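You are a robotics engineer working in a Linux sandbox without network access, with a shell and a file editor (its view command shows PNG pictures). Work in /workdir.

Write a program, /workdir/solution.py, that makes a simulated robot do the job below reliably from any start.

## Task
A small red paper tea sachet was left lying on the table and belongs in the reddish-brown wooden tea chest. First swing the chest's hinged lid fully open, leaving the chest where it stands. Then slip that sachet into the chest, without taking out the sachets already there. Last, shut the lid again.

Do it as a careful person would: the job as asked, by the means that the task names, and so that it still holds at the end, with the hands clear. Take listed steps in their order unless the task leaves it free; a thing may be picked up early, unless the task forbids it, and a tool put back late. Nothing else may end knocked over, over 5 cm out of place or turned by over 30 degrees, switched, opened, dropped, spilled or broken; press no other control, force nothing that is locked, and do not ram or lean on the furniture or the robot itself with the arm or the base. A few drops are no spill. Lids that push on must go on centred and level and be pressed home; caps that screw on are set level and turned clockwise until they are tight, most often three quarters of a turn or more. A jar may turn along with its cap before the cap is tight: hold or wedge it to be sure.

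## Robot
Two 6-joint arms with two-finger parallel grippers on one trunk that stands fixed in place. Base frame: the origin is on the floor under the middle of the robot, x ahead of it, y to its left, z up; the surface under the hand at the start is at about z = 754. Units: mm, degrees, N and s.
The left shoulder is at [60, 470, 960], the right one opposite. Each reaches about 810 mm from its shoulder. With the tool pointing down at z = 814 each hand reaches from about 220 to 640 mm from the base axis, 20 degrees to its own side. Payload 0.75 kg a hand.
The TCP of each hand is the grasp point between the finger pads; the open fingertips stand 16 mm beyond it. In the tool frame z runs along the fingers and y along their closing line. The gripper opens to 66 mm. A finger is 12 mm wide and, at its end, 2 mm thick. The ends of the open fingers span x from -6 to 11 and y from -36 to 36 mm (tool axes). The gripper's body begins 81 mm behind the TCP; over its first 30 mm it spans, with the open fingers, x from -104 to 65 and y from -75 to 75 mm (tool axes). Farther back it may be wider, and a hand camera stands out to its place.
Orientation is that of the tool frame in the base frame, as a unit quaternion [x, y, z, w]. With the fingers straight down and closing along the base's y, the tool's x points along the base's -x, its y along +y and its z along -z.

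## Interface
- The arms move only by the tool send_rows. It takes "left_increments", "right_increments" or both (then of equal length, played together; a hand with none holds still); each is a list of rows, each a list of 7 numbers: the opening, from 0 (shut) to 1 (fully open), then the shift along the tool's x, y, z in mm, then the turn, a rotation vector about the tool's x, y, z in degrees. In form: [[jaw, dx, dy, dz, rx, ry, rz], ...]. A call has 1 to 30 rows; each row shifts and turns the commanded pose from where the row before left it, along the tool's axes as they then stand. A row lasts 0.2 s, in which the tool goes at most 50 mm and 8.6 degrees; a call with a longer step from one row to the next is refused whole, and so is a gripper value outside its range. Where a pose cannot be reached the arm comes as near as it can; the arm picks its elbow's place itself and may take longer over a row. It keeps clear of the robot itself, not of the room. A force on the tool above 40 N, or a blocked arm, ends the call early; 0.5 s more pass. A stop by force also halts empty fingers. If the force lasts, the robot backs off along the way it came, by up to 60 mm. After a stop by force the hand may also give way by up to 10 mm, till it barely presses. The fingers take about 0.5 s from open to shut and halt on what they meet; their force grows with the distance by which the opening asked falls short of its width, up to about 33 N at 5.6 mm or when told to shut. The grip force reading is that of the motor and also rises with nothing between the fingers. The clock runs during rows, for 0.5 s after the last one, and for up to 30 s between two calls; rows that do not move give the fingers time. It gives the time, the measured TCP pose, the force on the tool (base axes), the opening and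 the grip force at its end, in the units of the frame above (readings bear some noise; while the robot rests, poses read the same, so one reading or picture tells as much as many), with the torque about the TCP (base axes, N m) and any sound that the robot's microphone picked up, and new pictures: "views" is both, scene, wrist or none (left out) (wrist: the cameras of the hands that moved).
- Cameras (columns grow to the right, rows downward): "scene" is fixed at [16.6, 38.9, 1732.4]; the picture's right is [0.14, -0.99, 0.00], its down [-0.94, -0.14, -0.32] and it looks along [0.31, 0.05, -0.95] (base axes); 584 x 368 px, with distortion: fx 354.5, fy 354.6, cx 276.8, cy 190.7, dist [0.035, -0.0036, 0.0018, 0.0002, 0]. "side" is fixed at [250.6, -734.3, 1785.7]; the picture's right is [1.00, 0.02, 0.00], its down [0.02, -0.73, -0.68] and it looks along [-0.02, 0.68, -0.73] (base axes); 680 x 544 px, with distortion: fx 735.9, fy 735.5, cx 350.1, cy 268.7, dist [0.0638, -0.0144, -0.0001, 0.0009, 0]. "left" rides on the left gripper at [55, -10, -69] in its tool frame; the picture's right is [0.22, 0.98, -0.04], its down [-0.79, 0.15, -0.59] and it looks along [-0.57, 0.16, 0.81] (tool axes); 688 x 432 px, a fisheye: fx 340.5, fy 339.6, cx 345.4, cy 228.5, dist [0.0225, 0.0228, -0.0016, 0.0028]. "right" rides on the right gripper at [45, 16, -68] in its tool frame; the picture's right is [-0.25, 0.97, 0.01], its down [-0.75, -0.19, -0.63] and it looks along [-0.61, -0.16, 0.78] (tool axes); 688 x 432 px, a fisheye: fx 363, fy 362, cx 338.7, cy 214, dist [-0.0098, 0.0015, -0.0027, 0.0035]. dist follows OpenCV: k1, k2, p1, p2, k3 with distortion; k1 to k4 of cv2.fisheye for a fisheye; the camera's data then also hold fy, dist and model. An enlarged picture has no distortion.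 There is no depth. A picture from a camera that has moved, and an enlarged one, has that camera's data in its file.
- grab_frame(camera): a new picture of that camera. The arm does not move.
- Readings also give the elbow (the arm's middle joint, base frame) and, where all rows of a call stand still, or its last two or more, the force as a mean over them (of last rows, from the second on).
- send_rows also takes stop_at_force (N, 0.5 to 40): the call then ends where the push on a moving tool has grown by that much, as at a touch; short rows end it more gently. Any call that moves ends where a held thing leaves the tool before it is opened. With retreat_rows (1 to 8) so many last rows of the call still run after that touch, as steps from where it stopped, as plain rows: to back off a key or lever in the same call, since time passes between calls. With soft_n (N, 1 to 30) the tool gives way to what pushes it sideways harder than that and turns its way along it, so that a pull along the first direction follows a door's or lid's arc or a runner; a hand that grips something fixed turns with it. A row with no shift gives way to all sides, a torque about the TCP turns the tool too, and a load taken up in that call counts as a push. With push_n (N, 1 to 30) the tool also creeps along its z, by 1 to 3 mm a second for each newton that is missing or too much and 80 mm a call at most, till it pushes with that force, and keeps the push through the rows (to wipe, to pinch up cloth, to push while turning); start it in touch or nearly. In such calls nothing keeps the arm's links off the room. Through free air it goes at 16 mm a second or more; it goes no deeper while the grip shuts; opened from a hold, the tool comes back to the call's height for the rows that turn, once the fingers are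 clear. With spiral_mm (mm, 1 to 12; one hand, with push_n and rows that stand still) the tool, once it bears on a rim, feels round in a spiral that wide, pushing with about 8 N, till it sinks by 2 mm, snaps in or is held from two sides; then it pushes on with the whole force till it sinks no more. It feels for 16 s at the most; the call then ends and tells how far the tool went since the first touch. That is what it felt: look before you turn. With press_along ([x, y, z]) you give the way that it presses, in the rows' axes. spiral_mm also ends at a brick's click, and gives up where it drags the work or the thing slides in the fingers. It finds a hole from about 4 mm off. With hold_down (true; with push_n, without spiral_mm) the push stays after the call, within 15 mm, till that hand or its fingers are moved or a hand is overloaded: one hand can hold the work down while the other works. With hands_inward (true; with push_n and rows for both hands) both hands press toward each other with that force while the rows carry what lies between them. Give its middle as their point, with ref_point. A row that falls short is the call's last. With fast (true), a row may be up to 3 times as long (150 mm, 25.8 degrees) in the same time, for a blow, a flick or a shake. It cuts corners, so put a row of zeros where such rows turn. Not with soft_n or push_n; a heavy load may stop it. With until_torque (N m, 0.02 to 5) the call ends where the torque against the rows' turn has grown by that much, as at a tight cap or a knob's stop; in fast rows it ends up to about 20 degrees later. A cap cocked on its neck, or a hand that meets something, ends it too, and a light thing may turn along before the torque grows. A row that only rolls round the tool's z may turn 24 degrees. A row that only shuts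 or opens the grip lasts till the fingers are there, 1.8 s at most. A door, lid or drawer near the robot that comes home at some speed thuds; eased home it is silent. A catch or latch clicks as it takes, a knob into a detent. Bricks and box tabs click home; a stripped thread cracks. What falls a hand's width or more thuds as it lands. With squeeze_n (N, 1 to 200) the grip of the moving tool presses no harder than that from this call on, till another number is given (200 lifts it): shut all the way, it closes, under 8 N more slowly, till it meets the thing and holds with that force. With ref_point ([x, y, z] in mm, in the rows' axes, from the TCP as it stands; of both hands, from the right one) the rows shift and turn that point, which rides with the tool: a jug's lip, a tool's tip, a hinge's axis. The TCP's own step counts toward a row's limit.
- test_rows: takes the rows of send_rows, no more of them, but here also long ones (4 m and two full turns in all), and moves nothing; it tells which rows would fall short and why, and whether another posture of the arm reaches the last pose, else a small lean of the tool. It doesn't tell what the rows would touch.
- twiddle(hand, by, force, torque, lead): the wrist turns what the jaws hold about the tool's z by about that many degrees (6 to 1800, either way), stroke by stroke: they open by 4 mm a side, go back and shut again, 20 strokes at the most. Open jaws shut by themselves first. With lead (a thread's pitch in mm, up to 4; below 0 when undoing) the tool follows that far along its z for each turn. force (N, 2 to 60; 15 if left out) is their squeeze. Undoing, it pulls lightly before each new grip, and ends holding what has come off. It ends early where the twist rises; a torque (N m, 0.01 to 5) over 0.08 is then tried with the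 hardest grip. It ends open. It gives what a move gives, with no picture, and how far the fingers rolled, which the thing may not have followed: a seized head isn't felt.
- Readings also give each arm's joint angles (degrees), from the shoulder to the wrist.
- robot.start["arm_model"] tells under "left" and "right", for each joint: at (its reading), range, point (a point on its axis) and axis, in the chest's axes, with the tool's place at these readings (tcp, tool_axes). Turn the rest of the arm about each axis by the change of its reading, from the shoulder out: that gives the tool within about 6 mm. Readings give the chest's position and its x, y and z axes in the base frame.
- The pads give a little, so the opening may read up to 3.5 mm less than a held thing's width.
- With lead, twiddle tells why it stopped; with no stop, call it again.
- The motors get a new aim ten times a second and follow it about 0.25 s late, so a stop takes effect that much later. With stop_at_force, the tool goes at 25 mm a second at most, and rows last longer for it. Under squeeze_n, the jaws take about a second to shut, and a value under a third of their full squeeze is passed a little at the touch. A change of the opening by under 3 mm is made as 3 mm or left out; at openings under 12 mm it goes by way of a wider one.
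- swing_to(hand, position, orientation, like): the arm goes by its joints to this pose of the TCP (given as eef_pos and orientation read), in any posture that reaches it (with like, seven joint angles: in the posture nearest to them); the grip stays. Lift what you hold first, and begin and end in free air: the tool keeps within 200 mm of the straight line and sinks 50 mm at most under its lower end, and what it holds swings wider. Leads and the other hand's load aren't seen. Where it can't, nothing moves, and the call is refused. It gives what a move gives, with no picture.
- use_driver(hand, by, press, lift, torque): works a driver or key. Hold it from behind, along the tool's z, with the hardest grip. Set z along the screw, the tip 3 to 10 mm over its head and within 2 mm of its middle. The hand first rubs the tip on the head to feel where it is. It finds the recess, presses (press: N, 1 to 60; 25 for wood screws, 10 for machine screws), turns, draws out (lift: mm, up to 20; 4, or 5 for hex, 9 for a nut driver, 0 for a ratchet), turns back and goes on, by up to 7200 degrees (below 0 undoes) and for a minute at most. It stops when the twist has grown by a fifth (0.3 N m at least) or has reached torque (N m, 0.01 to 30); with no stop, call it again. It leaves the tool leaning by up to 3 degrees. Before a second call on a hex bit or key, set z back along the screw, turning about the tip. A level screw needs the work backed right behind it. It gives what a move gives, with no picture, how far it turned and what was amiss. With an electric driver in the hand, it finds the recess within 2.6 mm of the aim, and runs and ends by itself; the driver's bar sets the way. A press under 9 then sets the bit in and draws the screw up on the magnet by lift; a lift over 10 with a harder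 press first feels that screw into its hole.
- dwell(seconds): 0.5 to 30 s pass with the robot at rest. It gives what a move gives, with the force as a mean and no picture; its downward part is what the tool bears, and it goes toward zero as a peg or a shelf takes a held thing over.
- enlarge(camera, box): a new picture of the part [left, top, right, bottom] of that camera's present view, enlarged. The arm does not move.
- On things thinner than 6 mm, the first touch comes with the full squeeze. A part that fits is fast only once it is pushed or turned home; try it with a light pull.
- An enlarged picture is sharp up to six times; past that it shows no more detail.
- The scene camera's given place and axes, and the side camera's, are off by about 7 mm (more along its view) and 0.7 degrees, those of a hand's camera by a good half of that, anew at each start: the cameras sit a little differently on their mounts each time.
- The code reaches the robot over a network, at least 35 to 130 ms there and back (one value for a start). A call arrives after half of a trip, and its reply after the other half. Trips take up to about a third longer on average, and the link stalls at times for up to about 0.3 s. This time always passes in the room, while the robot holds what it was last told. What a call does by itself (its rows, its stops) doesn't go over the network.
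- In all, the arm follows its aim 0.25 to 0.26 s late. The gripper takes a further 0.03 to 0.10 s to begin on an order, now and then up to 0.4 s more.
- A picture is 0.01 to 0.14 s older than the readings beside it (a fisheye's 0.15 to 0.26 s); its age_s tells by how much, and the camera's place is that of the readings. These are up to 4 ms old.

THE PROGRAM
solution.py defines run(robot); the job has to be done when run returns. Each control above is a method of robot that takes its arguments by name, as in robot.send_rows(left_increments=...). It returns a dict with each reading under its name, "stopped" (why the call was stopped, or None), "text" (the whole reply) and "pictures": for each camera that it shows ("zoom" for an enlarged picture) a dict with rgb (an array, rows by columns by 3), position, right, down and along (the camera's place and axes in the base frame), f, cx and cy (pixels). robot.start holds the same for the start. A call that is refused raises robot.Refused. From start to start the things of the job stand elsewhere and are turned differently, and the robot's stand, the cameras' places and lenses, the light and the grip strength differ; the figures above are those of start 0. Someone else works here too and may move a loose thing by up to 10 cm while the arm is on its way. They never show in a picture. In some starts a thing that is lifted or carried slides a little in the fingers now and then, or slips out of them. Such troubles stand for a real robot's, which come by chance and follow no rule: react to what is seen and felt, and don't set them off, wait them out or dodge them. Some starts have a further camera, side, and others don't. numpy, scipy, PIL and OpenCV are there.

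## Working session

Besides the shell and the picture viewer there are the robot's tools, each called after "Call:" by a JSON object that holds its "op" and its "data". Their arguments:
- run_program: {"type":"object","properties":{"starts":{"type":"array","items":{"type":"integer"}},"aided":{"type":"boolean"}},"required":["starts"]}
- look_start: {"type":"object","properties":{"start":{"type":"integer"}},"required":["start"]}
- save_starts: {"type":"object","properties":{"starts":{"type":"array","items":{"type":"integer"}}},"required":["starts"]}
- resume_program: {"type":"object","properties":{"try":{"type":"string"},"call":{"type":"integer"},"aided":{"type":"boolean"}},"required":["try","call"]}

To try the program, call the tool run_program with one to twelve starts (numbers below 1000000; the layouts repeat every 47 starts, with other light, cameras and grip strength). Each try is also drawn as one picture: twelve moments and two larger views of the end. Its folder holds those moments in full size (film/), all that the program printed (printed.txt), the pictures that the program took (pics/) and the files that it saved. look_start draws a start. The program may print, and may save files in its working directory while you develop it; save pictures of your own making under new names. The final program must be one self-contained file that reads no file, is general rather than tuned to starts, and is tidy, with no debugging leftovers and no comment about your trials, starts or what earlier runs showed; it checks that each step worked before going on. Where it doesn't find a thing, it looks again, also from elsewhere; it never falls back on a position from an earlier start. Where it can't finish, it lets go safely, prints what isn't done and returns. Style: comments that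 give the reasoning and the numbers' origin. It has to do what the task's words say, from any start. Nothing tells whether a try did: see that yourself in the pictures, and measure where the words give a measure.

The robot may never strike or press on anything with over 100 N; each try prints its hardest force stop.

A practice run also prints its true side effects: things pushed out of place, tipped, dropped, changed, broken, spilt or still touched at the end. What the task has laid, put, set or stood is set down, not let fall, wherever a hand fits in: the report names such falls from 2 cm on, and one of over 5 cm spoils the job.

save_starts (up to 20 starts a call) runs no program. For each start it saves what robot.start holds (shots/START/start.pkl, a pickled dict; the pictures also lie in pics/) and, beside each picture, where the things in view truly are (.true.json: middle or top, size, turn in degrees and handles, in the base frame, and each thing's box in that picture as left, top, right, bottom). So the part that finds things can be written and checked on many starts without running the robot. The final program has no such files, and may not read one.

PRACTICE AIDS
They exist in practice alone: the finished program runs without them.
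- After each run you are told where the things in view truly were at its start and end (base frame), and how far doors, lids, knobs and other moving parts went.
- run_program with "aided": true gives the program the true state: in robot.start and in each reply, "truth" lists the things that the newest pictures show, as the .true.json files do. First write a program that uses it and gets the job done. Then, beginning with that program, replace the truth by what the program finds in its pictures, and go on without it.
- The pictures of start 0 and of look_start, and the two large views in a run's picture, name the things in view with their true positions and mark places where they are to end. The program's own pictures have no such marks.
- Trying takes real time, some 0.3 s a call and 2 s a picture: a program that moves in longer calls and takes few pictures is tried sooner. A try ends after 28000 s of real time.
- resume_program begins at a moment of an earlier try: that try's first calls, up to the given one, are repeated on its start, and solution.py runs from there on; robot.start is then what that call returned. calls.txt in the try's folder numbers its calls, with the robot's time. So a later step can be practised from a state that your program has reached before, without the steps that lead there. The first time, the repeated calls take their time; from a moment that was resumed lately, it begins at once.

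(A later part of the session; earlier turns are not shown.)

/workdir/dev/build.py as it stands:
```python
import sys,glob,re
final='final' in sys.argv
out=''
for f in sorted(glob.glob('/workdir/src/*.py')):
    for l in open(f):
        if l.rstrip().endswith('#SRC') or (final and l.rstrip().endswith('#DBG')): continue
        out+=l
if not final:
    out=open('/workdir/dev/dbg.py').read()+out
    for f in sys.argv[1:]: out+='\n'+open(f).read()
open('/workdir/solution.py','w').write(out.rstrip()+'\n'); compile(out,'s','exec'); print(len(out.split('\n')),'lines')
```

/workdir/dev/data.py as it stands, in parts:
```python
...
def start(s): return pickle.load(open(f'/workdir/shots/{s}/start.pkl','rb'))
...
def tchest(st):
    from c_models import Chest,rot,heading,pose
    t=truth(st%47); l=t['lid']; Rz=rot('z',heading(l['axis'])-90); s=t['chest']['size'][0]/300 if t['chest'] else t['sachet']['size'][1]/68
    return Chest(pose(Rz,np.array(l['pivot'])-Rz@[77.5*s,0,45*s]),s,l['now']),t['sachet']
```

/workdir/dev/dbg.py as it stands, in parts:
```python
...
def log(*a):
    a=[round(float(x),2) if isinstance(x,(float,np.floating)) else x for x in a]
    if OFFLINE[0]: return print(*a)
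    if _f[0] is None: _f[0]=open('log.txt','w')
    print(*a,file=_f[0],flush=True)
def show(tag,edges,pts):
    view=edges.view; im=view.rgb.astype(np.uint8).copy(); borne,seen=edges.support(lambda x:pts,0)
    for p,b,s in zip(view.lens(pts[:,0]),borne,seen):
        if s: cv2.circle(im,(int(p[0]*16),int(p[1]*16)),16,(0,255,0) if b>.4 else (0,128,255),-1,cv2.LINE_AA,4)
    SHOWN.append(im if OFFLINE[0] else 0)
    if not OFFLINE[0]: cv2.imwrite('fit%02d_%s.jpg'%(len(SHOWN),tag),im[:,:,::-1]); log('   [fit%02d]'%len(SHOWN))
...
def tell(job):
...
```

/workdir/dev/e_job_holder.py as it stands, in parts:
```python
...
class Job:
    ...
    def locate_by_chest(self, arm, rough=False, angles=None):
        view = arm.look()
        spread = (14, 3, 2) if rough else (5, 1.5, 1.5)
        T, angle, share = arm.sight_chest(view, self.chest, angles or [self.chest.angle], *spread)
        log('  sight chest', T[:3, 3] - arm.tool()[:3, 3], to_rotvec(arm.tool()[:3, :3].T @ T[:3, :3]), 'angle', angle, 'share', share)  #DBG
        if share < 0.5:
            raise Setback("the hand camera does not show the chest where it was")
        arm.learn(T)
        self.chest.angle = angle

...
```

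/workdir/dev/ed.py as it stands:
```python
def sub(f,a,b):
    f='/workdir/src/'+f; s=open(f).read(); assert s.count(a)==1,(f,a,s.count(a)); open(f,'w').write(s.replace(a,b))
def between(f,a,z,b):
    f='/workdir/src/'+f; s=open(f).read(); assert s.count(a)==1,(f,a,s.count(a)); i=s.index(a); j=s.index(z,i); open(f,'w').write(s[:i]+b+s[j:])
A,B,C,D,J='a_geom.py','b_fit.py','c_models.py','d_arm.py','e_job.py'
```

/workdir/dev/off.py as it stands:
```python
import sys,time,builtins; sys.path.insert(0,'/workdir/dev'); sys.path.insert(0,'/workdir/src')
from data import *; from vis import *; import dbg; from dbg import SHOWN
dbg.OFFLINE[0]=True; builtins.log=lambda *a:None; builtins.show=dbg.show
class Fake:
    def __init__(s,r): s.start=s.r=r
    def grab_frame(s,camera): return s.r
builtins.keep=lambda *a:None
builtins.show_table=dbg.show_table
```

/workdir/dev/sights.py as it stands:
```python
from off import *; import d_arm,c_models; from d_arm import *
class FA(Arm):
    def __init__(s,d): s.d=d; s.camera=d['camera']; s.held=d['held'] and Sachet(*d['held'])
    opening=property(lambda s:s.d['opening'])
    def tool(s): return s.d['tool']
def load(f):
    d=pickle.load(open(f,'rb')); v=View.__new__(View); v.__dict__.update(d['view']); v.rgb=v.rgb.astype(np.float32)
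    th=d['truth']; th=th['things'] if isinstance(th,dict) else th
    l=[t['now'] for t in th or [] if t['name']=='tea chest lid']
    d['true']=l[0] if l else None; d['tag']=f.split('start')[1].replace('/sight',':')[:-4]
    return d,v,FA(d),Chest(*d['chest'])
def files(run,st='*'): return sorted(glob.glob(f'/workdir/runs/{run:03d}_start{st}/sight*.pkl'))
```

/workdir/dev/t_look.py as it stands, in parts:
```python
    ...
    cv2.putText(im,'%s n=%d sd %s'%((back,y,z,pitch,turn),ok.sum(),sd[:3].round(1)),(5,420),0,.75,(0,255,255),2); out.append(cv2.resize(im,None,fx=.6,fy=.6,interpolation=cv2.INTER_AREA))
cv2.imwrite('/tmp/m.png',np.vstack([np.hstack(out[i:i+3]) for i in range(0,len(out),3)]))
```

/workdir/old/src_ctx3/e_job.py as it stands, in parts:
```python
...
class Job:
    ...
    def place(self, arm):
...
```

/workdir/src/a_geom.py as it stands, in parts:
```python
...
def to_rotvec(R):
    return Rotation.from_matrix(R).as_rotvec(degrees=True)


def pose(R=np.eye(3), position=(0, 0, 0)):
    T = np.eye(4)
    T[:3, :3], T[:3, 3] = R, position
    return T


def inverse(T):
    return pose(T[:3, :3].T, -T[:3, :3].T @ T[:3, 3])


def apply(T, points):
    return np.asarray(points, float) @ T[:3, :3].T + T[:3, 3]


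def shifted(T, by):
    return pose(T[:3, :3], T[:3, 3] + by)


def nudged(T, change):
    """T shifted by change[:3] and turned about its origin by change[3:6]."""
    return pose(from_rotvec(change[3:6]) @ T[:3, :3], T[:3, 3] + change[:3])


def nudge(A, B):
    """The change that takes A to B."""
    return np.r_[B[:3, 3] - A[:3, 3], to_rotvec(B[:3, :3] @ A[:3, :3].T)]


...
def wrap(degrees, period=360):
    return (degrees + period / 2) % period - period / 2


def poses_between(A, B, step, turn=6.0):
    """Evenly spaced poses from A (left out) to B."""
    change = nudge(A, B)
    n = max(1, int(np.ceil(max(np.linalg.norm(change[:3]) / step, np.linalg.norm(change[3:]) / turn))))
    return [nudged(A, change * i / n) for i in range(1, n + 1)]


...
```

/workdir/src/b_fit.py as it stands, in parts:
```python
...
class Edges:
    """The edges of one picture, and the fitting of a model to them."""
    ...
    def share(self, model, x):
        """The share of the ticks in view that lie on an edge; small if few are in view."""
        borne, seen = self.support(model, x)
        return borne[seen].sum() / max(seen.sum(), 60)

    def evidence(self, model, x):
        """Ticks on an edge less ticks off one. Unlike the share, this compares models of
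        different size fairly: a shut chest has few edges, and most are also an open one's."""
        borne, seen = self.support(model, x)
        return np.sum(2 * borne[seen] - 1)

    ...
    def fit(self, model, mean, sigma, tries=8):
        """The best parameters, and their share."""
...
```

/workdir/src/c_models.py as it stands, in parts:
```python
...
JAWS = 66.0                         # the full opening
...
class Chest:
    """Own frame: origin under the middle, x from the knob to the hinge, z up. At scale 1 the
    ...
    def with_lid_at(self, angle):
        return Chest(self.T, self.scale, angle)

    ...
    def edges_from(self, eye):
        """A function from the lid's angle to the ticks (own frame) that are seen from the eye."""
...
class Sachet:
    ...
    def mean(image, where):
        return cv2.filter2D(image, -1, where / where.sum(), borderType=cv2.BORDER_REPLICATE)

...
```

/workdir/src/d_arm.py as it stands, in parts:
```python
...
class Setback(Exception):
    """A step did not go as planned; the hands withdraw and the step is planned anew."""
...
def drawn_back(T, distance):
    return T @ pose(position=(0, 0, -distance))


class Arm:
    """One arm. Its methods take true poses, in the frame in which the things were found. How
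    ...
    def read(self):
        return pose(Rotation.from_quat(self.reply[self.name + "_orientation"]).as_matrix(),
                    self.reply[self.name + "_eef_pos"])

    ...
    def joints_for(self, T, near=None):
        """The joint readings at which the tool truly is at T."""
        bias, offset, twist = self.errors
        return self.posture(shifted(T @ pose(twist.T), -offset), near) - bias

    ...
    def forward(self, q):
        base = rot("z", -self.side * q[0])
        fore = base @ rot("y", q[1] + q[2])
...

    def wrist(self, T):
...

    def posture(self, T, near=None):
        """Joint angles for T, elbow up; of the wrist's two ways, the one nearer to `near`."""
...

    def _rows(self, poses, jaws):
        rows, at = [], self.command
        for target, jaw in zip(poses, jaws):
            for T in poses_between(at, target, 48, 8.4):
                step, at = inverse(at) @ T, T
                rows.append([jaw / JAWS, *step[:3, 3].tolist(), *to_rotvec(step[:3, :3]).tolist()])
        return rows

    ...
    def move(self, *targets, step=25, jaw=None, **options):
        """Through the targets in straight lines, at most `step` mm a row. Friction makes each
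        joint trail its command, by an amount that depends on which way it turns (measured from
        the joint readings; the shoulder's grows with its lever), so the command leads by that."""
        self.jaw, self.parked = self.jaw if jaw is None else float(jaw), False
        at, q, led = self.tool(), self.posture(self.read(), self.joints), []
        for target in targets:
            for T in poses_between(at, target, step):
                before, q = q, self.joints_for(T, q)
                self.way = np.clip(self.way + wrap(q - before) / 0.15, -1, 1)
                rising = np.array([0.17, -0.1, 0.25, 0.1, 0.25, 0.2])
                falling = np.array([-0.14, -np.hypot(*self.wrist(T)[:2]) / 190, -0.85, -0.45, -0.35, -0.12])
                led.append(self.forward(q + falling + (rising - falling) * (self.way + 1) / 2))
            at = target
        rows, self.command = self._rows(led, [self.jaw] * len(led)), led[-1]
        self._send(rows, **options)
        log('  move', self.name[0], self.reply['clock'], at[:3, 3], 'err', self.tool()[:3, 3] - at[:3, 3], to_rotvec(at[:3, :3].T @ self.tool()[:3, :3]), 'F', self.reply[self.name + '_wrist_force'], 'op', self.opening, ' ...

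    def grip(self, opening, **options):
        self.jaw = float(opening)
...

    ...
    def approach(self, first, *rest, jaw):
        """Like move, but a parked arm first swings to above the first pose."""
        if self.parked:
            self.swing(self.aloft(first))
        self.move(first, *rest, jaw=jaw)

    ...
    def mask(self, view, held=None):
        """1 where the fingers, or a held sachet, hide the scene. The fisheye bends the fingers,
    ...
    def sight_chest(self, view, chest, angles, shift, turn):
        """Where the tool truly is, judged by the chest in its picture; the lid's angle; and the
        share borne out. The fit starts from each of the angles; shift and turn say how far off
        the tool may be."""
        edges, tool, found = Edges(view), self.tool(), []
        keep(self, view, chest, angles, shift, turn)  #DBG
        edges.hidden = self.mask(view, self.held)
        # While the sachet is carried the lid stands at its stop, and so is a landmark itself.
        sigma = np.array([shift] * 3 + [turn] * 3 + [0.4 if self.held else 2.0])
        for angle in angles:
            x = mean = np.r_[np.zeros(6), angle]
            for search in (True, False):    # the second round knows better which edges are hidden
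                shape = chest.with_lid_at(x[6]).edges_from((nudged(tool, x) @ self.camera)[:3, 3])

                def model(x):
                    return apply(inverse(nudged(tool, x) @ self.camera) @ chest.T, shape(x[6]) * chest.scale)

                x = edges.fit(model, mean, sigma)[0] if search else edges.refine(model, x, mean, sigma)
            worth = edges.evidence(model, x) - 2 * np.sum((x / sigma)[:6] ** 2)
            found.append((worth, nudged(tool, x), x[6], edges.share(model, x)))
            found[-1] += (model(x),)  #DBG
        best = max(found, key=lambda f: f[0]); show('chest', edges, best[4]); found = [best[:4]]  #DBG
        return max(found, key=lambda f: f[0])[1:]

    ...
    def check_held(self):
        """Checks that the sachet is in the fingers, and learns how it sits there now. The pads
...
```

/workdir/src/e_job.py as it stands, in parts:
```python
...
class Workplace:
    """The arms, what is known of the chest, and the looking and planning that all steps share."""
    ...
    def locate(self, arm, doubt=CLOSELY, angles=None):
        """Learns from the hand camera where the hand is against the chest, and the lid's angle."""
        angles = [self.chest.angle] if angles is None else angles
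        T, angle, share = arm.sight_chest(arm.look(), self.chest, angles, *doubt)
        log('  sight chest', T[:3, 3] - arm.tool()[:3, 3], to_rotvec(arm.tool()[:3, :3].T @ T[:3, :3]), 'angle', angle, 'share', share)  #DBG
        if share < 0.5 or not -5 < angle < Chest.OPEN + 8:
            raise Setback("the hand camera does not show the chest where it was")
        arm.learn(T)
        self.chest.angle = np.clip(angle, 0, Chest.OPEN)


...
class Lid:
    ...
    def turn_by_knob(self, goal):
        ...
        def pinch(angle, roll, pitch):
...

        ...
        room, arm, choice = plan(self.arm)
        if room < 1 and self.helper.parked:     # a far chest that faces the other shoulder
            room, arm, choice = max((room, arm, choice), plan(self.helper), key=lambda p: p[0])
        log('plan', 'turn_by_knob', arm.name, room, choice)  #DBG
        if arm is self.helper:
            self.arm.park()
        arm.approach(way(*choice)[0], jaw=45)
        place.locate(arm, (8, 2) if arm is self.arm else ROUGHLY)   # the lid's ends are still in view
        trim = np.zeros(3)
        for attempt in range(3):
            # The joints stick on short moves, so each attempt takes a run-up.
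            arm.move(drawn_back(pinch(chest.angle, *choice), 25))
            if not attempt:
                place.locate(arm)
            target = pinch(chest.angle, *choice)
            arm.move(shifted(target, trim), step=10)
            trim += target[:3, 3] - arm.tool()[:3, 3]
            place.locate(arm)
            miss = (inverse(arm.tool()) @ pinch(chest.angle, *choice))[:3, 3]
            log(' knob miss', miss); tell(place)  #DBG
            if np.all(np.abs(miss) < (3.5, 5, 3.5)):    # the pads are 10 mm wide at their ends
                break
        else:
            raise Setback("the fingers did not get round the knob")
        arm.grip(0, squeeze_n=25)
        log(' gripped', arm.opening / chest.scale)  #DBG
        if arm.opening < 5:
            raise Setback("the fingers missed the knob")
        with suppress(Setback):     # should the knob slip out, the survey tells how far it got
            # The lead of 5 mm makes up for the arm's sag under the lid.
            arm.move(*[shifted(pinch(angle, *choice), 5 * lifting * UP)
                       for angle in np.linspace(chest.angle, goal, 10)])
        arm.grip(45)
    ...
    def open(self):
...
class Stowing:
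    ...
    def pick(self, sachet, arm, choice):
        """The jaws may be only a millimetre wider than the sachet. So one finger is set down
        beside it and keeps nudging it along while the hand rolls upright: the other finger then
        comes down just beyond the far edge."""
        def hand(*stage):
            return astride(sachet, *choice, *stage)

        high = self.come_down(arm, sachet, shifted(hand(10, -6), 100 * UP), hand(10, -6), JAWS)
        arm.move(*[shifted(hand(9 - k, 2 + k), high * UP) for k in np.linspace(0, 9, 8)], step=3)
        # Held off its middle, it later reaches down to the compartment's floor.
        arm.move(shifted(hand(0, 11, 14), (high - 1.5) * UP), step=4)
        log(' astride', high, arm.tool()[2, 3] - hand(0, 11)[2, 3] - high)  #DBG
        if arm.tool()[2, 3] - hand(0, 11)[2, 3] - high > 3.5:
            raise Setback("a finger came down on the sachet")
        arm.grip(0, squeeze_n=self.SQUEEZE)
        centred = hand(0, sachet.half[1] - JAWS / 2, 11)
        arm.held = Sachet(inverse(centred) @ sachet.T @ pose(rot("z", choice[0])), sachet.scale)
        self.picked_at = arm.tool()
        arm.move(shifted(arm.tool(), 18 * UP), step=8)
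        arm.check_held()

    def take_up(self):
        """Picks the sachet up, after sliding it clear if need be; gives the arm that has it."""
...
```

```bash
cd /workdir && python3 - <<'E'
import sys,glob,re,numpy as np
P=[]
for d in sorted(glob.glob('/workdir/runs/02[012]_start*')):
    on=0
    for l in open(d+'/log.txt'):
        l=l.strip()
        if l.startswith('plan turn_by_knob'): on=1; e=[]; k=int(l.split()[-1][:-1])>50
        elif on and l.startswith('move'): e.append([float(x) for x in re.findall(r'-?[\d.]+',l.split('err')[1].split(']')[0])])
        elif on and l.startswith('knob miss'): on=0; P.append([k]+e[-2]+e[-1])
P=np.array(P)
for k in (0,1):
    Q=P[P[:,0]==k]; print(k,len(Q),Q[:,1:].mean(0).round(1),np.sqrt((Q[:,4:]**2).mean(0)).round(1),np.sqrt(((Q[:,4:]-Q[:,1:4])**2).mean(0)).round(1))
E
cd dev; cat > t_40.py <<'E'
from sights import *
builtins.keep=lambda *a:0
for f in files(22,40):
    d,v,a,c=load(f)
    if d['where'] not in ('survey',) or d['true']<85: continue
    print(d['tag'],np.round(d['angles']),c.scale)
    for an in d['angles']:
        T,ang,sh=a.sight_chest(v,c,[an],d['shift'],d['turn']); print('   ',round(an),nudge(a.tool(),T),round(ang,1),round(sh,2))
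E
python3 t_40.py
```

```text
0 25 [-0.5  0.3 -1.   0.  -0.2 -0.8] [0.9 1.1 1.4] [1.1 1.1 1. ]
1 24 [-0.6 -0.4 -2.5 -0.5 -0.8 -2.3] [1.3 1.6 2.6] [1.2 1.9 1.5]
40:09 [76. 81. 87. 92.] 1.0646014183896806
    76 [-11.6  15.5 -11.9  -2.1  -3.2  -1.4] 88.1 0.64
    81 [-14.5  -0.8 -10.8   0.5  -3.7  -0. ] 100.9 0.74
    87 [-14.3  -0.7 -10.2   0.5  -3.6  -0. ] 101.9 0.74
    92 [-14.1  -0.6  -9.8   0.4  -3.5  -0.1] 102.8 0.75
40:12 [72. 77. 82. 87. 92.] 1.0654368377647685
    72 [-4.7  2.5 -6.5 -0.3 -1.4 -0. ] 87.8 0.64
    77 [-11.7  13.3  -7.4  -1.7  -2.7  -0.9] 94.5 0.58
    82 [-10.4  -2.2  -6.6   0.6  -2.4   0.3] 100.6 0.67
    87 [-10.5  -1.9  -5.9   0.5  -2.4   0.3] 102.4 0.68
    92 [-10.3  -1.8  -5.4   0.5  -2.3   0.3] 103.6 0.69
40:13 [72. 77. 82. 87. 92.] 1.065330352600191
    72 [-7.6 17.4 -7.8 -2.4 -2.1 -1.4] 88.1 0.61
    77 [-10.3  -1.8  -6.7   0.5  -2.5   0.3] 100.1 0.67
    82 [-10.5  -1.6  -6.5   0.5  -2.5   0.2] 101.5 0.68
    87 [-10.2  -1.5  -5.8   0.5  -2.4   0.2] 102.6 0.68
    92 [-10.1  -1.5  -5.5   0.5  -2.3   0.2] 103.5 0.69
40:14 [72. 77. 82. 87. 92.] 1.0653392319942303
    72 [-5.5  3.7 -6.6 -0.5 -1.6 -0.1] 87.8 0.63
    77 [-9.6 -1.2 -6.6  0.3 -2.3  0.3] 98.0 0.68
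    82 [-8.1  1.5 -7.1 -0.1 -2.1  0. ] 96.5 0.66
    87 [-9.9 -1.8 -5.3  0.5 -2.2  0.3] 101.4 0.69
    92 [-10.   -1.7  -4.9   0.4  -2.2   0.3] 102.8 0.7
40:15 [72. 77. 82. 87. 92.] 1.0654362834676157
    72 [-8.1 14.5 -3.1 -1.9 -1.6 -1. ] 87.3 0.61
    77 [4.  0.3 1.6 0.3 0.9 0.1] 93.4 0.74
    82 [6.5 0.2 4.1 0.3 1.5 0.1] 94.0 0.75
    87 [6.8 0.1 4.5 0.3 1.6 0.1] 94.3 0.75
    92 [7.3 0.1 5.1 0.3 1.7 0.1] 94.5 0.76
```

```bash
cd /workdir/dev; cat > t_40.py <<'E'
from sights import *
builtins.keep=lambda *a:0
out=[]
for f in files(22,40):
    d,v,a,chest=load(f)
    if d['tag'] not in ('40:09','40:12'): continue
    edges,tool=Edges(v),a.tool(); edges.hidden=a.mask(v)
    shape=chest.with_lid_at(92).edges_from((tool@a.camera)[:3,3])
    model=lambda x: apply(inverse(nudged(tool,x)@a.camera)@chest.T,shape(x[6])*chest.scale)
    x,sh=edges.fit(model,np.r_[np.zeros(6),92],[14]*3+[3]*3+[.01]); print(x,sh)
    show('c',edges,model(x)); out.append(cv2.resize(SHOWN[-1][0:320,150:520],None,fx=2,fy=2))
cv2.imwrite('/tmp/m.png',np.hstack(out)[:,:,::-1])
E
python3 t_40.py
```

```text
[-6.3  1.3 -8.9 -0.  -2.  -0.2 92. ] 0.746262260464901
[-0.1  1.  -3.5  0.  -0.2 -0.  92. ] 0.703091287989222
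```

View /tmp/m.png

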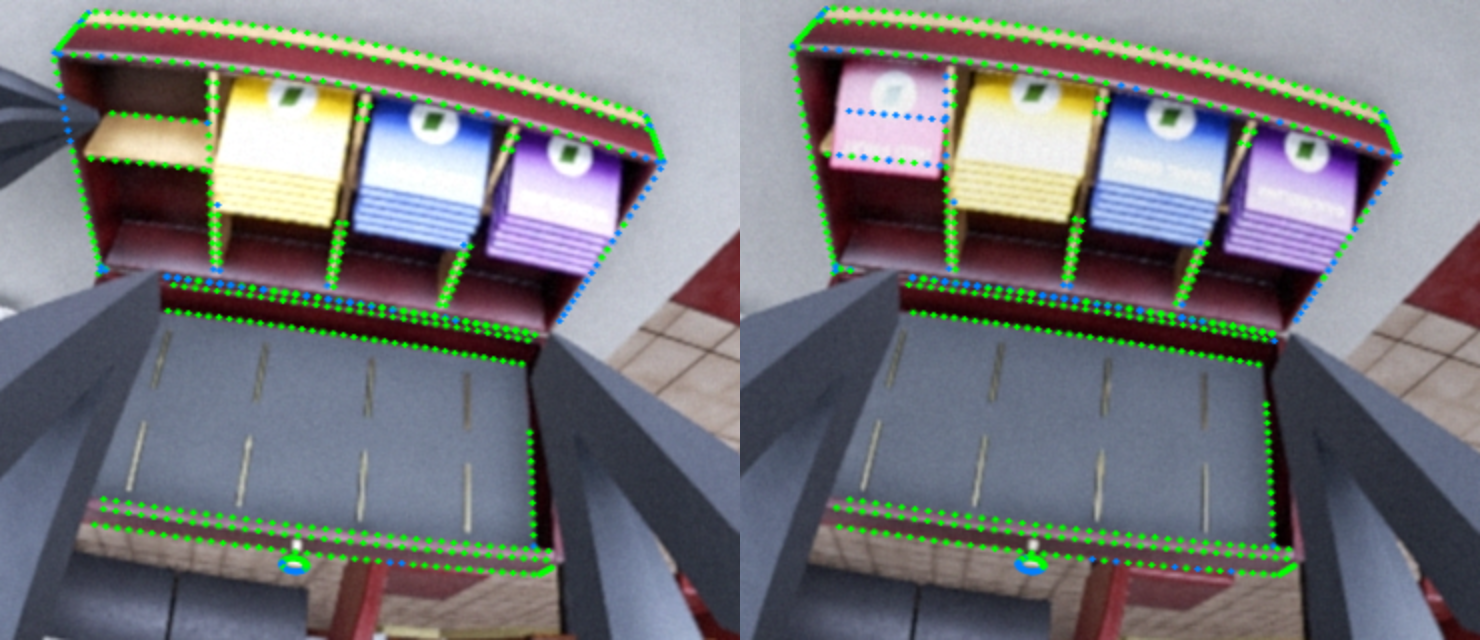

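```bash
cd /workdir/dev && python3 - <<'E'
from ed import *
sub(D,"""        # While the sachet is carried the lid stands at its stop, and so is a landmark itself.
        sigma = np.array([shift] * 3 + [turn] * 3 + [0.4 if self.held else 2.0])
        for angle in angles:
""","""        for angle in angles:
            # A lid that stands at its stop is a landmark itself.
            sigma = np.array([shift] * 3 + [turn] * 3 + [0.3 if angle >= Chest.OPEN else 2.0])
""")
sub(D,"""            worth = edges.evidence(model, x) - 2 * np.sum((x / sigma)[:6] ** 2)
            found.append((worth, nudged(tool, x), x[6], edges.share(model, x)))
""","""            possible = -5 < x[6] < Chest.OPEN + 2
            worth = possible, edges.evidence(model, x) - 2 * np.sum((x / sigma)[:6] ** 2)
            found.append((worth, nudged(tool, x), x[6], edges.share(model, x) * possible))
""")
sub(J,"if share < 0.5 or not -5 < angle < Chest.OPEN + 8:","if share < 0.5:")
sub(J,"""            arm.check_held()
            place.locate(arm, doubt)
""","""            arm.check_held()
            place.locate(arm, doubt, [Chest.OPEN])
""")
between(J,"        trim = np.zeros(3)\n","        arm.grip(0, squeeze_n=25)",'''        run_up = drawn_back(pinch(chest.angle, *choice), 25)
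        arm.move(run_up)
        trim = run_up[:3, 3] - arm.tool()[:3, 3]    # by how much the arm falls short on this way
        place.locate(arm)
        for attempt in range(3):
            target = pinch(chest.angle, *choice)
            if attempt:     # the joints stick on short moves, so each attempt takes a run-up
                arm.move(drawn_back(target, 25))
            arm.move(shifted(target, trim), step=10)
            trim += target[:3, 3] - arm.tool()[:3, 3]
            place.locate(arm)
            miss = (inverse(arm.tool()) @ pinch(chest.angle, *choice))[:3, 3]
            log(' knob miss', miss); tell(place)  #DBG
            if np.all(np.abs(miss) < np.add((4, 6, 5), attempt)):   # there the pads are 16 mm wide
                break
''')
E
cat > t_s4.py <<'E'
from sights import *
builtins.keep=lambda *a:0
E=[]
for f in files(int(sys.argv[1])):
    d,v,a,c=load(f)
    if d['where']!='survey' or max(d['angles'])<85: continue
    T,ang,sh=a.sight_chest(v,c,d['angles'],d['shift'],d['turn']); E.append('%s %.1f/%.0f'%(d['tag'],ang-d['true'],100*sh))
print(*E,sep=' | ')
E
(python3 t_s4.py 22 > /tmp/p1 & (python3 t_s4.py 21; python3 t_s4.py 20) > /tmp/p2; wait); cat /tmp/p1 /tmp/p2; grep -h -A0 "STOP None" ../runs/022_start9/log.txt | cut -c1-600 | head -1; sed -n '76,86p' ../runs/022_start9/log.txt | cut -c1-170
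```

```text
13:09 1.4/78 | 13:12 1.4/77 | 13:20 -0.2/79 | 18:09 1.6/81 | 18:12 1.7/79 | 18:18 0.8/79 | 19:09 1.6/77 | 19:12 1.7/78 | 19:20 0.0/82 | 25:09 0.2/80 | 25:12 1.0/78 | 25:18 -0.3/83 | 26:09 1.7/76 | 26:12 1.9/74 | 26:18 -0.5/75 | 29:09 1.8/74 | 29:12 1.8/71 | 29:18 0.0/76 | 3:09 2.0/78 | 3:12 1.7/76 | 3:19 -0.2/79 | 35:09 0.2/72 | 35:12 0.5/70 | 35:18 -0.3/75 | 40:09 0.4/75 | 40:12 0.7/71 | 40:13 0.6/72 | 40:14 0.6/69 | 40:15 1.5/74 | 40:22 -0.1/78 | 44:09 0.3/78 | 44:12 1.1/76 | 44:20 0.0/80 | 46:09 0.3/79 | 46:12 0.4/78 | 46:19 0.1/81 | 9:17 0.4/80 | 9:20 0.4/77 | 9:27 1.4/82
16:09 0.6/76 | 16:12 1.0/75 | 16:18 0.1/79 | 27:09 1.8/77 | 27:14 1.5/75 | 27:20 1.5/83 | 45:09 1.1/77 | 45:12 1.6/75 | 45:18 -0.0/75 | 5:09 1.8/76 | 5:12 1.8/74 | 5:18 1.8/83 | 54:09 1.6/79 | 54:12 1.0/78 | 54:19 0.1/82 | 6:09 1.0/71 | 6:12 1.2/70 | 6:18 -0.8/73
11:09 2.1/79 | 11:12 1.9/74 | 11:19 0.3/79 | 12:09 0.3/79 | 12:12 0.2/74 | 12:18 -0.4/84 | 16:09 0.7/74 | 16:12 1.2/74 | 16:19 0.2/79 | 21:09 0.5/75 | 21:12 1.7/77 | 21:18 1.6/81 | 43:09 0.7/72 | 43:12 1.9/72 | 43:19 2.0/81 | 8:09 0.3/79 | 8:12 1.9/79 | 8:18 -0.2/76
STOP None ['clock: 43.6', 'left hand out of reach, approached as far as the arm can: row 10 (row 10: joint 6 at its end (1 is at the shoulder); short by 3.0 mm and 2.0 degrees)', "left joints allow a turn about the tool's z of: [360.0, -10.0]"]
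 survey 16.31 [-0.1 -0.2  0.5  0.6  0.4 -3.6  0.9 18.2  4.7] [4.8 0.8 2.5] [ 0.5  1.3 -0.3]
   TRUTH chest moved [9.  4.  0.  1.8] lid 15.3 sachet [437.0, -25.0, 749.0] -112.0 0 62.0
plan turn_by_knob left 2.19 (-45, 20)
  move l 73.8 [475.1  97.6 924.5] err [-1.4  0.8 -3.8] [-0.6  0.1  0.2] F [13.4, -13.6, -3.7] op 45.1 q [ 46.  23.  98. -23.  16. 105.]
   [fit10]
  sight chest [-1.2 -0.1 -3.2] [-0.7 -1.1  0. ] angle 15.28 share 0.8
  move l 76.4 [506.7  71.1 878.7] err [-1.9  0.2 -0.6] [-0.1 -0.  -0.4] F [-12.4, 11.5, 2.9] op 45.1 q [ 45.  34.  89. -18.  12. 100.]
   [fit11]
  sight chest [1.9 0.4 2.9] [-0.7  0.7 -1. ] angle 16.56 share 0.78
  move l 79.0 [521.6  60.2 864.5] err [ 0.5  1.  -2.1] [-0.1  0.  -0. ] F [-10.3, 13.6, 4.5] op 45.1 q [ 45.  38.  84. -23.  12. 104.]
   [fit12]
```

```bash
cd /workdir/dev && python3 - <<'E'
from off import *
seen={}
for st in range(60):
    m=start(st)['arm_model']
    k=str([[j['range'] for j in m[h]['joints']] for h in ('left','right')]) if isinstance(m['left'],dict) else str(m['left'])
    seen.setdefault(k,[]).append(st)
for k,v in seen.items(): print(k,v)
E
cd ..; python3 - <<'E'
import glob,re,numpy as np
Q={'l':[],'r':[]}
for f in glob.glob('/workdir/runs/02*_start*/log.txt'):
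    for l in open(f):
        w=l.split()
        if w and w[0]=='move': Q[w[1]].append([float(x) for x in l.split(' q [')[1].split(']')[0].split()])
for k in Q: print(k,np.min(Q[k],0),np.max(Q[k],0))
E
grep -n "" runs/022_start9/calls.txt | sed -n '50,62p' | cut -c1-260
```

```text
l [  12.  -22.   38. -138.    6. -132.] [ 80.  61. 140.  17. 108. 163.]
r [   0.  -19.   39. -160.  -31. -156.] [ 80.  66. 141. 141. 109. 166.]
50:50 40.7 s grab_frame
51:51 43.6 s send_rows
52:52 45.0 s send_rows
53:53 46.1 s send_rows
54:54 48.4 s swing_to
55:55 48.5 s grab_frame
56:56 48.7 s enlarge
57:57 49.8 s grab_frame
58:58 51.6 s swing_to
59:59 53.0 s send_rows
60:60 54.1 s dwell
61:61 54.1 s grab_frame
62:62 54.2 s grab_frameTraceback (most recent call last):
  File "<stdin>", line 5, in <module>
KeyError: 'joints'
```

```bash
cd /workdir/dev && python3 - <<'E'
from off import *
print(start(9)['arm_model']['left'])
from e_job import *
c,ts=tchest(9); a=Arm(Fake(start(9)),'left')
E
sed -n '46,50p' ../runs/022_start9/log.txt | cut -c1-200
```

```text
{'at': [59.59, 10.33, 0.0, 64.94, 0.02, 105.52, 59.54], 'range': [[-175.0, 175.0], [-104.0, 70.0], [0.0, 0.0], [2.0, 178.0], [-175.0, 175.0], [-105.0, 126.0], [-175.0, 175.0]], 'point': [[60.0, 470.0, -48.0], [60.0, 470.0, 0.0], [60.0, 470.0, 0.0], [116.9, 373.1, 284.5], [214.8, 206.3, 335.3], [263.8, 122.8, 360.7], [263.0, 124.1, 256.0]], 'axis': [[0.0, 0.0, -1.0], [0.8624, 0.5062, 0.0], [0.0, 0.0, 0.0], [0.8624, 0.5062, 0.0], [-0.4896, 0.8341, -0.2542], [0.8625, 0.5061, -0.0003], [0.0072, -0.0118, 0.9999]], 'slides': [False, False, False, False, False, False, False], 'tcp': [262.4, 125.2, 161.0], 'tool_axes': [[-1.0, 0.0002, 0.0064], [0.0002, 0.9999, 0.0118], [-0.0064, 0.0118, -0.9999]]}
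   [fit07]
  sight chest [ 1.8  1.  -2.6] [0.3 1.  0.1] angle 15.33 share 0.8
 survey 15.33 [-0.2 -0.3  0.5  0.3  0.4 -3.5 -0.5 17.2  3.7] [ 1.6  1.1 -1.8] [ 0.2  0.8 -0. ]
   TRUTH chest moved [9.  4.  0.  1.8] lid 15.3 sachet [437.0, -25.0, 749.0] -112.0 0 62.0
plan turn_by_knob left 2.65 (-60, 20)
```

```bash
cd /workdir/dev && python3 - <<'E'
from ed import *
between(D,"    def _rows(self, poses, jaws):","        log('  move'",'''    def _leading(self, q):
        """The command under which the joints come to rest at q. Friction makes each trail by an
        amount that depends on which way it turns (measured from the joint readings; the
        shoulder's grows with its lever)."""
        lever = np.hypot(*self.wrist(self.forward(q))[:2])
        rising = np.array([0.17, -0.1, 0.25, 0.1, 0.25, 0.2])
        falling = np.array([-0.14, -lever / 190, -0.85, -0.45, -0.35, -0.12])
        return self.forward(q + falling + (rising - falling) * (self.way + 1) / 2)

    def _send(self, rows, strict=True, **options):
        """A stop is a setback; so is falling short, if strict."""
        for first in range(0, len(rows), 30):
            options[self.name + "_increments"] = rows[first:first + 30]
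            self.reply = self.robot.send_rows(**options)
            (self.reply["stopped"] or "out of reach" in self.reply["text"]) and log('STOP', self.reply["stopped"], [l for l in self.reply["text"].split("\\n") if not l.startswith(("left_", "right_", "chest"))])  #DBG
            # In both cases the robot goes on from where it got to.
            if self.reply["stopped"]:
                self.command = self.read()
                raise Setback(self.reply["stopped"])
            if "out of reach" in self.reply["text"]:
                self.command = self._leading(self.posture(self.read(), self.joints))
                if strict:
                    raise Setback("the arm fell short")
                return

    def move(self, *targets, step=25, jaw=None, strict=True):
        """Through the targets in straight lines, at most `step` mm a row."""
        self.jaw, self.parked = self.jaw if jaw is None else float(jaw), False
        at, q, rows = self.tool(), self.posture(self.read(), self.joints), []
        for target in targets:
            for T in poses_between(at, target, step):
                before, q = q, self.joints_for(T, q)
                self.way = np.clip(self.way + wrap(q - before) / 0.15, -1, 1)
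                for command in poses_between(self.command, self._leading(q), 48, 8.4):  # a row's limits
                    row, self.command = inverse(self.command) @ command, command
                    rows.append([self.jaw / JAWS, *row[:3, 3].tolist(), *to_rotvec(row[:3, :3]).tolist()])
            at = target
        self._send(rows, strict)
''')
sub(D,'''        """Like move, but a parked arm first swings to above the first pose."""''','''        """A move that need not be exact. A parked arm first swings to above the first pose."""''')
sub(D,"self.move(first, *rest, jaw=jaw)","self.move(first, *rest, jaw=jaw, strict=False)")
E
cat > inj1.py <<'E'
# fixed cameras blind: everything must be found by the hands' cameras (sachet) / side camera (chest)
_views=Workplace.views
def views(self):
    who=sys._getframe(1).f_code.co_name
    for camera,view in _views(self):
        if who=='find' and not view.fisheye: continue
        if who=='find_chest' and camera=='scene': continue
        yield camera,view
Workplace.views=views
E
cd ..; python3 dev/build.py dev/inj1.py; cd dev; python3 -c "
from off import *
print([s for s in range(60) if 'side' not in start(s)['pictures']])"
```

```text
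1491 lines
[]
```

Call:
{"op": "run_program", "data": {"starts": [1,10,30], "aided": true}}

```text
start 1: the program ran to its end; ended at 197 s after 195 calls; force stops 0; side effects: none; picture: runs/023_start1/film.png
truly, at the start (base frame, mm): tea chest lid middle [446.0, 225.0, 815.0], turned to -0.0 degrees (shut 0.0, open 92.0); tea sachet middle [282.0, 7.0, 748.0], turned -33.0 degrees; tea chest middle [446.0, 225.0, 767.0], turned -83.0 degrees; napkin middle [283.0, -293.0, 746.0], its own corners [[324.0, -195.0, 746.0], [323.0, -196.0, 747.0], [332.0, -384.0, 747.0], [334.0, -384.0, 746.0]], 52% lying open; bread plate middle [499.0, -249.0, 756.0], turned 139.0 degrees; fork middle [399.0, -302.0, 752.0], turned -79.0 degrees
truly, at the end (base frame, mm): tea chest lid middle [445.0, 215.0, 815.0], turned to -0.0 degrees (shut 0.0, open 92.0); napkin middle [283.0, -293.0, 746.0], its own corners [[324.0, -195.0, 746.0], [323.0, -196.0, 747.0], [332.0, -384.0, 747.0], [334.0, -384.0, 746.0]], 52% lying open; fork middle [399.0, -302.0, 752.0], turned -79.0 degrees; tea chest middle [445.0, 215.0, 767.0], turned -82.0 degrees; bread plate middle [499.0, -249.0, 756.0], turned 139.0 degrees
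truly, parts that move: tea chest lid turns from 0 (shut) to 92 (open) degrees: -0 at the start, -0 to 92 on the way, -0 at the end
Done: the sachet is in the chest and the lid is shut.

start 10: the program ran to its end; ended at 196 s after 188 calls; force stops 0; side effects: none; picture: runs/023_start10/film.png
truly, at the start (base frame, mm): tea chest lid middle [496.0, 46.0, 845.0], turned to 14.9 degrees (shut 0.0, open 92.0); tea sachet middle [343.0, -143.0, 760.0], turned 108.0 degrees; tea sachet middle [432.0, 147.0, 792.0], turned -87.0 degrees; tea sachet middle [436.0, 77.0, 792.0], turned -87.0 degrees; tea sachet middle [440.0, 9.0, 792.0], turned -87.0 degrees; tea chest middle [487.0, 46.0, 779.0], turned -87.0 degrees; napkin middle [411.0, -356.0, 758.0], its own corners [[450.0, -257.0, 758.0], [449.0, -258.0, 759.0], [460.0, -446.0, 759.0], [463.0, -446.0, 758.0]], 52% lying open
truly, at the end (base frame, mm): tea chest lid middle [478.0, 48.0, 826.0], turned to -0.0 degrees (shut 0.0, open 92.0); napkin middle [411.0, -356.0, 758.0], its own corners [[450.0, -257.0, 758.0], [449.0, -258.0, 759.0], [460.0, -446.0, 759.0], [463.0, -446.0, 758.0]], 52% lying open; fork middle [532.0, -351.0, 764.0], turned -89.0 degrees
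truly, parts that move: tea chest lid turns from 0 (shut) to 92 (open) degrees: 14.9 at the start, -0 to 92 on the way, -0 at the end
Done: the sachet is in the chest and the lid is shut.

start 30: the program ran to its end; ended at 300 s after 278 calls; force stops 0; side effects: none; picture: runs/023_start30/film.png
truly, at the start (base frame, mm): tea chest lid middle [468.0, 7.0, 818.0], turned to -0.0 degrees (shut 0.0, open 92.0); tea sachet middle [298.0, -41.0, 752.0], turned 35.0 degrees; tea chest middle [468.0, 7.0, 771.0], turned -105.0 degrees; napkin middle [289.0, -362.0, 750.0], its own corners [[344.0, -272.0, 750.0], [343.0, -273.0, 751.0], [322.0, -460.0, 751.0], [325.0, -460.0, 750.0]], 52% lying open; fork middle [408.0, -340.0, 756.0], turned -65.0 degrees
truly, at the end (base frame, mm): tea chest lid middle [578.0, -29.0, 867.0], turned to 92.0 degrees (shut 0.0, open 92.0); tea sachet middle [264.0, 8.0, 752.0], turned 32.0 degrees; tea chest top [479.0, -2.0, 755.0], turned -106.0 degrees; napkin middle [289.0, -362.0, 750.0], its own corners [[344.0, -272.0, 750.0], [343.0, -273.0, 751.0], [322.0, -460.0, 751.0], [325.0, -460.0, 750.0]], 52% lying open; fork middle [408.0, -340.0, 756.0], turned -65.0 degrees; bread plate middle [557.0, -334.0, 760.0], turned 114.0 degrees
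truly, parts that move: tea chest lid turns from 0 (shut) to 92 (open) degrees: -0 at the start, -0 to 92 on the way, 92 at the end
Setback while trying to open the lid: the fingers missed the knob
Setback while trying to put the sachet into the chest: the sachet is no longer where it was
Setback while trying to put the sachet into the chest: the sachet caught on the compartment's edge
Setback while trying to put the sachet into the chest: the sachet caught on the compartment's edge
Setback while trying to put the sachet into the chest: the sachet caught on the compartment's edge
Setback while trying to put the sachet into the chest: the hand camera does not show the chest where it was
Setback while trying to put the sachet into the chest: the sachet caught on the compartment's edge
Not done: put the sachet into the chest; shut the lid
```

```bash
cd /workdir && dev/sm 23
```

```text
1: SI0 <0> k g13 <49> <78> <92> SI92 SI92 sa:left(0.94) pick:l11 a0.6 H94 H84 H85 H64 low16 SI92 in19/0 SI92 <92> k k g10 STOP(stopped in row 10 (left hand): the held thing left the ) <54> <0> SI2(0.66) | sh 0.55 0.89 l.83 r.77 r.71 r.73 t 193 [-2. -9. 0. 1.1] lid -0.0 sachet [420.0, 105.0, 772.0] -82.0 34 58.0
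10: SI15 <16> k g13 <47> <76> <92> SI93 SI92 sa:left(0.9) pick:r31 a-0.1 H87 H75 H81 H43 low10 SI92 in31/5 SI93 <92> k g11 <46> <0> SI0 | sh 0.62 0.88 l.81 r.84 t 192 [-9. 3. 0. 0.6] lid -0.0 sachet [447.0, -58.0, 784.0] 94.0 35 58.0
30: SI99(0.33) SI0(0.45) SI50(0.25) LE18 <0> k g0 !!the fingers missed the knob!! SI1(0.67) <0> k g13 <48> <80> <92> SI92 SI92 sa:left(0.94) pick:l16 !!the sachet is no longer where it was!! SI92 sa:left(0.95) pick:l8 slid sa:left(0.95) pick:l16 a-0.1 H91 H88 H84 H65 low31 !!the sachet caught on the compartment's edge!! H68 H48 H13 low35 !!the sachet caught on the compartment's edge!! H68 H32 H39 low32 !!the sachet caught on the compartment's edge!! H70 H48 !!the hand camera does not show the chest where it was!! H70 H45 H58 low45 !!the sachet caught on the compartment's edge!! | sh 0.37 0.13 l.87 r.81 t 298 [11. -10. 0. -0.6] lid 92.0 sachet [487.0, 108.0, 818.0] 75.0 7 58.0
```

```bash
cd /workdir && grep -n -E "^chest|slots|plan put_in|placed|lowest|HELD|fit.*\]" runs/023_start30/log.txt | awk '/put_in/{c++} c<2' | tail -22 | cut -c1-200; grep -n -E "^chest|slots" runs/023_start30/log.txt | head -8; grep -A22 -m1 "plan put_in" runs/023_start30/log.txt | grep -E "TRUTH|sight" | cut -c1-150
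```

```text
115: slots [122.2 185.5 150.5 111.9  73.2  60.5  69.1  43.4]
124:   [fit15]
127:   [fit16]
133:chest side [480.8  -5.6 750. ] -14.36 0.96 92.38 0.7
135: slots [121.8 185.6 150.9 111.7  73.5  60.5  68.9  43.3]
145:   [fit18]
148:   [fit19]
167:   [fit21]
170:   [fit22]
179:   [fit23]
180: HELD [14.2  0.6 13.9] [ 0.3  0.1  0.3 -0.5 -0.6 -2.5] 0.43 0.91 55.5
182:plan put_in left 12.14 (58, False, 0, 0)
184:   [fit24]
185: HELD [14.1  0.6 13.6] [ 0.1  0.   0.3  0.  -0.1  0. ] 0.78 0.88 55.5
187:   [fit25]
190:   [fit26]
191: HELD [14.7  0.7 13.6] [-0.4  0.1  0.5  0.  -1.4 -0. ] 0.71 0.84 55.5
193:   [fit27]
196: placed [ 6.7 -4.8 15.7]
197:   [fit28]
198: HELD [25.6 -0.4  9.4] [-12.4  -1.4   0.1  -0.4  25.    0.6] 0.08 0.65 55.8
200: lowest 31.21
5:chest side [ 283.7 -373.6  750. ] -5.74 0.9 98.65 0.33
7:chest side [468.9 -19.1 750. ] -15.72 0.98 0 0.45
9:chest side [ 401.  -202.1  750. ] -3.4 1.01 49.95 0.25
15:chest left [461.4  27.9 750. ] -17.74 0.89 18.42 0.8
41:chest side [477.   -4.4 750. ] -14.57 0.96 0.8 0.67
111:chest side [480.7  -5.8 750. ] -14.36 0.96 92.5 0.71
113:chest side [480.8  -5.5 750. ] -14.35 0.96 92.45 0.71
115: slots [122.2 185.5 150.5 111.9  73.2  60.5  69.1  43.4]
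   TRUTH chest moved [ 7.  -4.   0.   0.7] lid 92.0 sachet [352.0, 7.0, 875.0] 75.0 25 58.0
  sight chest [  6.5 -29.4   6.2] [-0.1  0.6 -2. ] angle 91.99 share 0.8
   TRUTH chest moved [ 7.  -4.   0.   0.7] lid 92.0
  sight chest [-8.3  3.1 -3.3] [-1.1 -0.4  0.6] angle 92.03 share 0.84
   TRUTH chest moved [ 8.  -5.   0.   0.1] lid 92.0 sachet [481.0, 107.0, 816.0] 76.0 2 58.0
```

View /workdir/runs/023_start30/film.png

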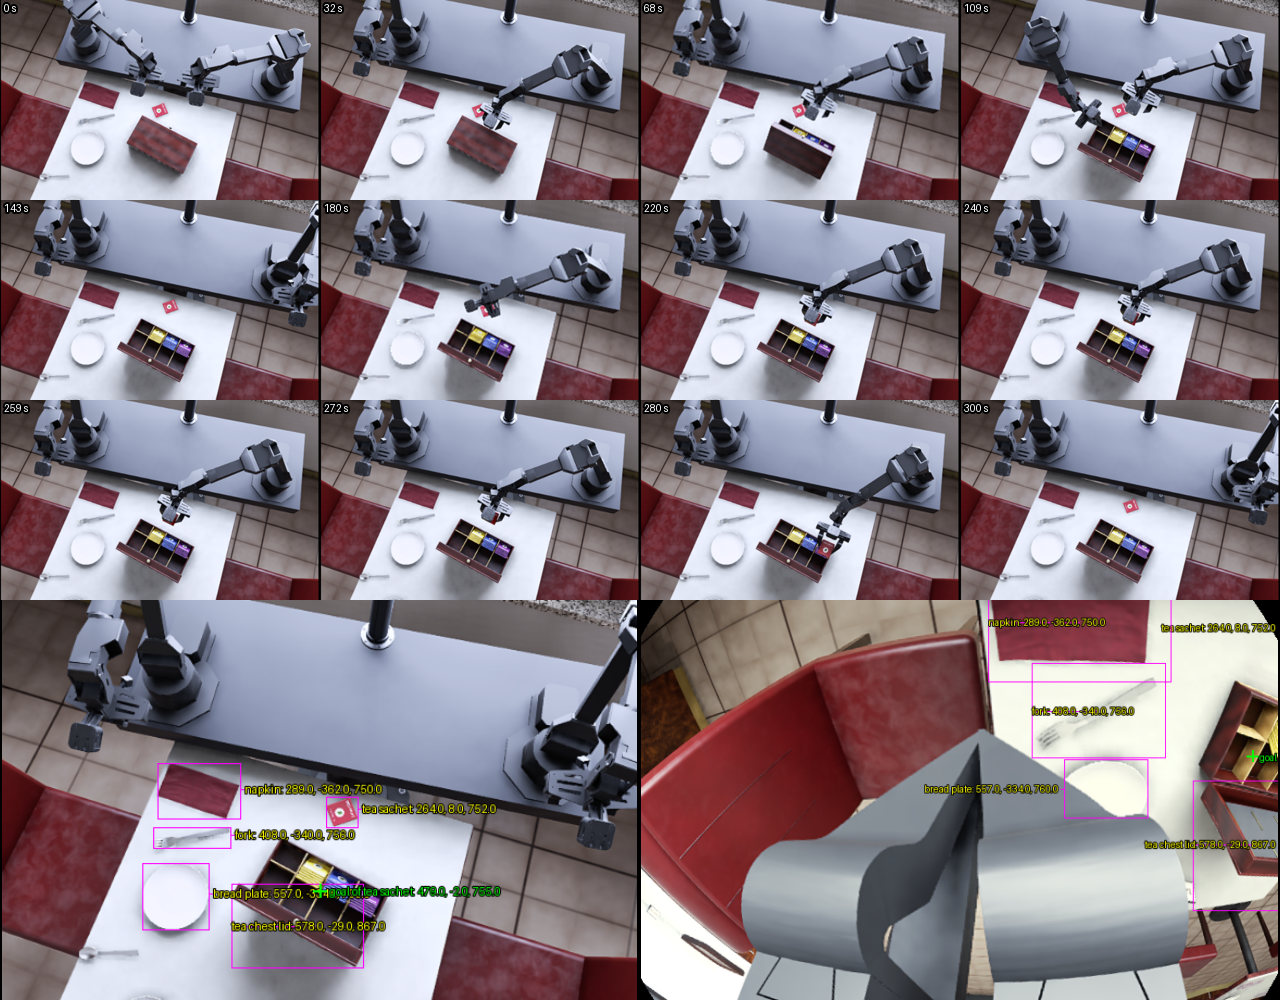

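```bash
cd /workdir && for f in runs/02[0-3]_start*/log.txt; do echo -n "$(dirname $f | cut -c6-) "; grep -m1 slots $f | cut -c8-32; done | paste - - -; ls runs/023_start30/pics | grep zoom | head; cat dev/off.py
```

```text
020_start11 [ 91.2 260.9 250.5 244.4 	020_start12 [ 51.1 226.  194.8 174.2 	020_start16 [ 74.  258.7 250.4 244.3 
020_start21 [ 73.5 256.9 242.2 231.6 	020_start43 [ 58.  232.4 216.1 197.4 	020_start8 [ 70.8 241.9 213.5 203.2 
021_start16 [ 75.8 258.4 250.3 241.3 	021_start27 [ 75.4 230.5 205.6 183.1 	021_start45 [104.6 246.2 245.9 241.9 
021_start5 [ 78.1 246.1 244.9 239.9 	021_start54 [105.9 244.2 232.5 219.2 	021_start6 [ 54.2 244.5 231.8 220.5 
022_start13 [ 45.8 222.4 207.9 185.2 	022_start18 [ 92.2 253.3 212.6 185.9 	022_start19 [ 88.1 251.2 225.  201.8 
022_start25 [ 28.7 210.7 175.1 150.2 	022_start26 [ 65.1 238.4 213.9 192.4 	022_start29 [100.3 262.7 256.8 254.4 
022_start3 [ 68.8 230.9 221.  212.9 	022_start35 [ 42.8 236.7 202.  181.7 	022_start40 [ 92.  261.3 252.4 244.5 
022_start44 [ 97.3 260.5 254.8 249.  	022_start46 [ 23.6 194.4 177.9 159.  	022_start9 [ 37.3 212.9 179.9 149.6 
023_start1 [ 60.  154.6 137.5 115.8 	023_start10 [ 41.6 233.9 175.9 148.  	023_start30 [122.2 185.5 150.5 111.9 
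008_zoom.json
008_zoom.png
010_zoom.json
010_zoom.png
012_zoom.json
012_zoom.png
047_zoom.json
047_zoom.png
119_zoom.json
119_zoom.png
import sys,time,builtins; sys.path.insert(0,'/workdir/dev'); sys.path.insert(0,'/workdir/src')
from data import *; from vis import *; import dbg; from dbg import SHOWN
dbg.OFFLINE[0]=True; builtins.log=lambda *a:None; builtins.show=dbg.show
class Fake:
    def __init__(s,r): s.start=s.r=r
    def grab_frame(s,camera): return s.r
builtins.keep=lambda *a:None
builtins.show_table=dbg.show_table
```

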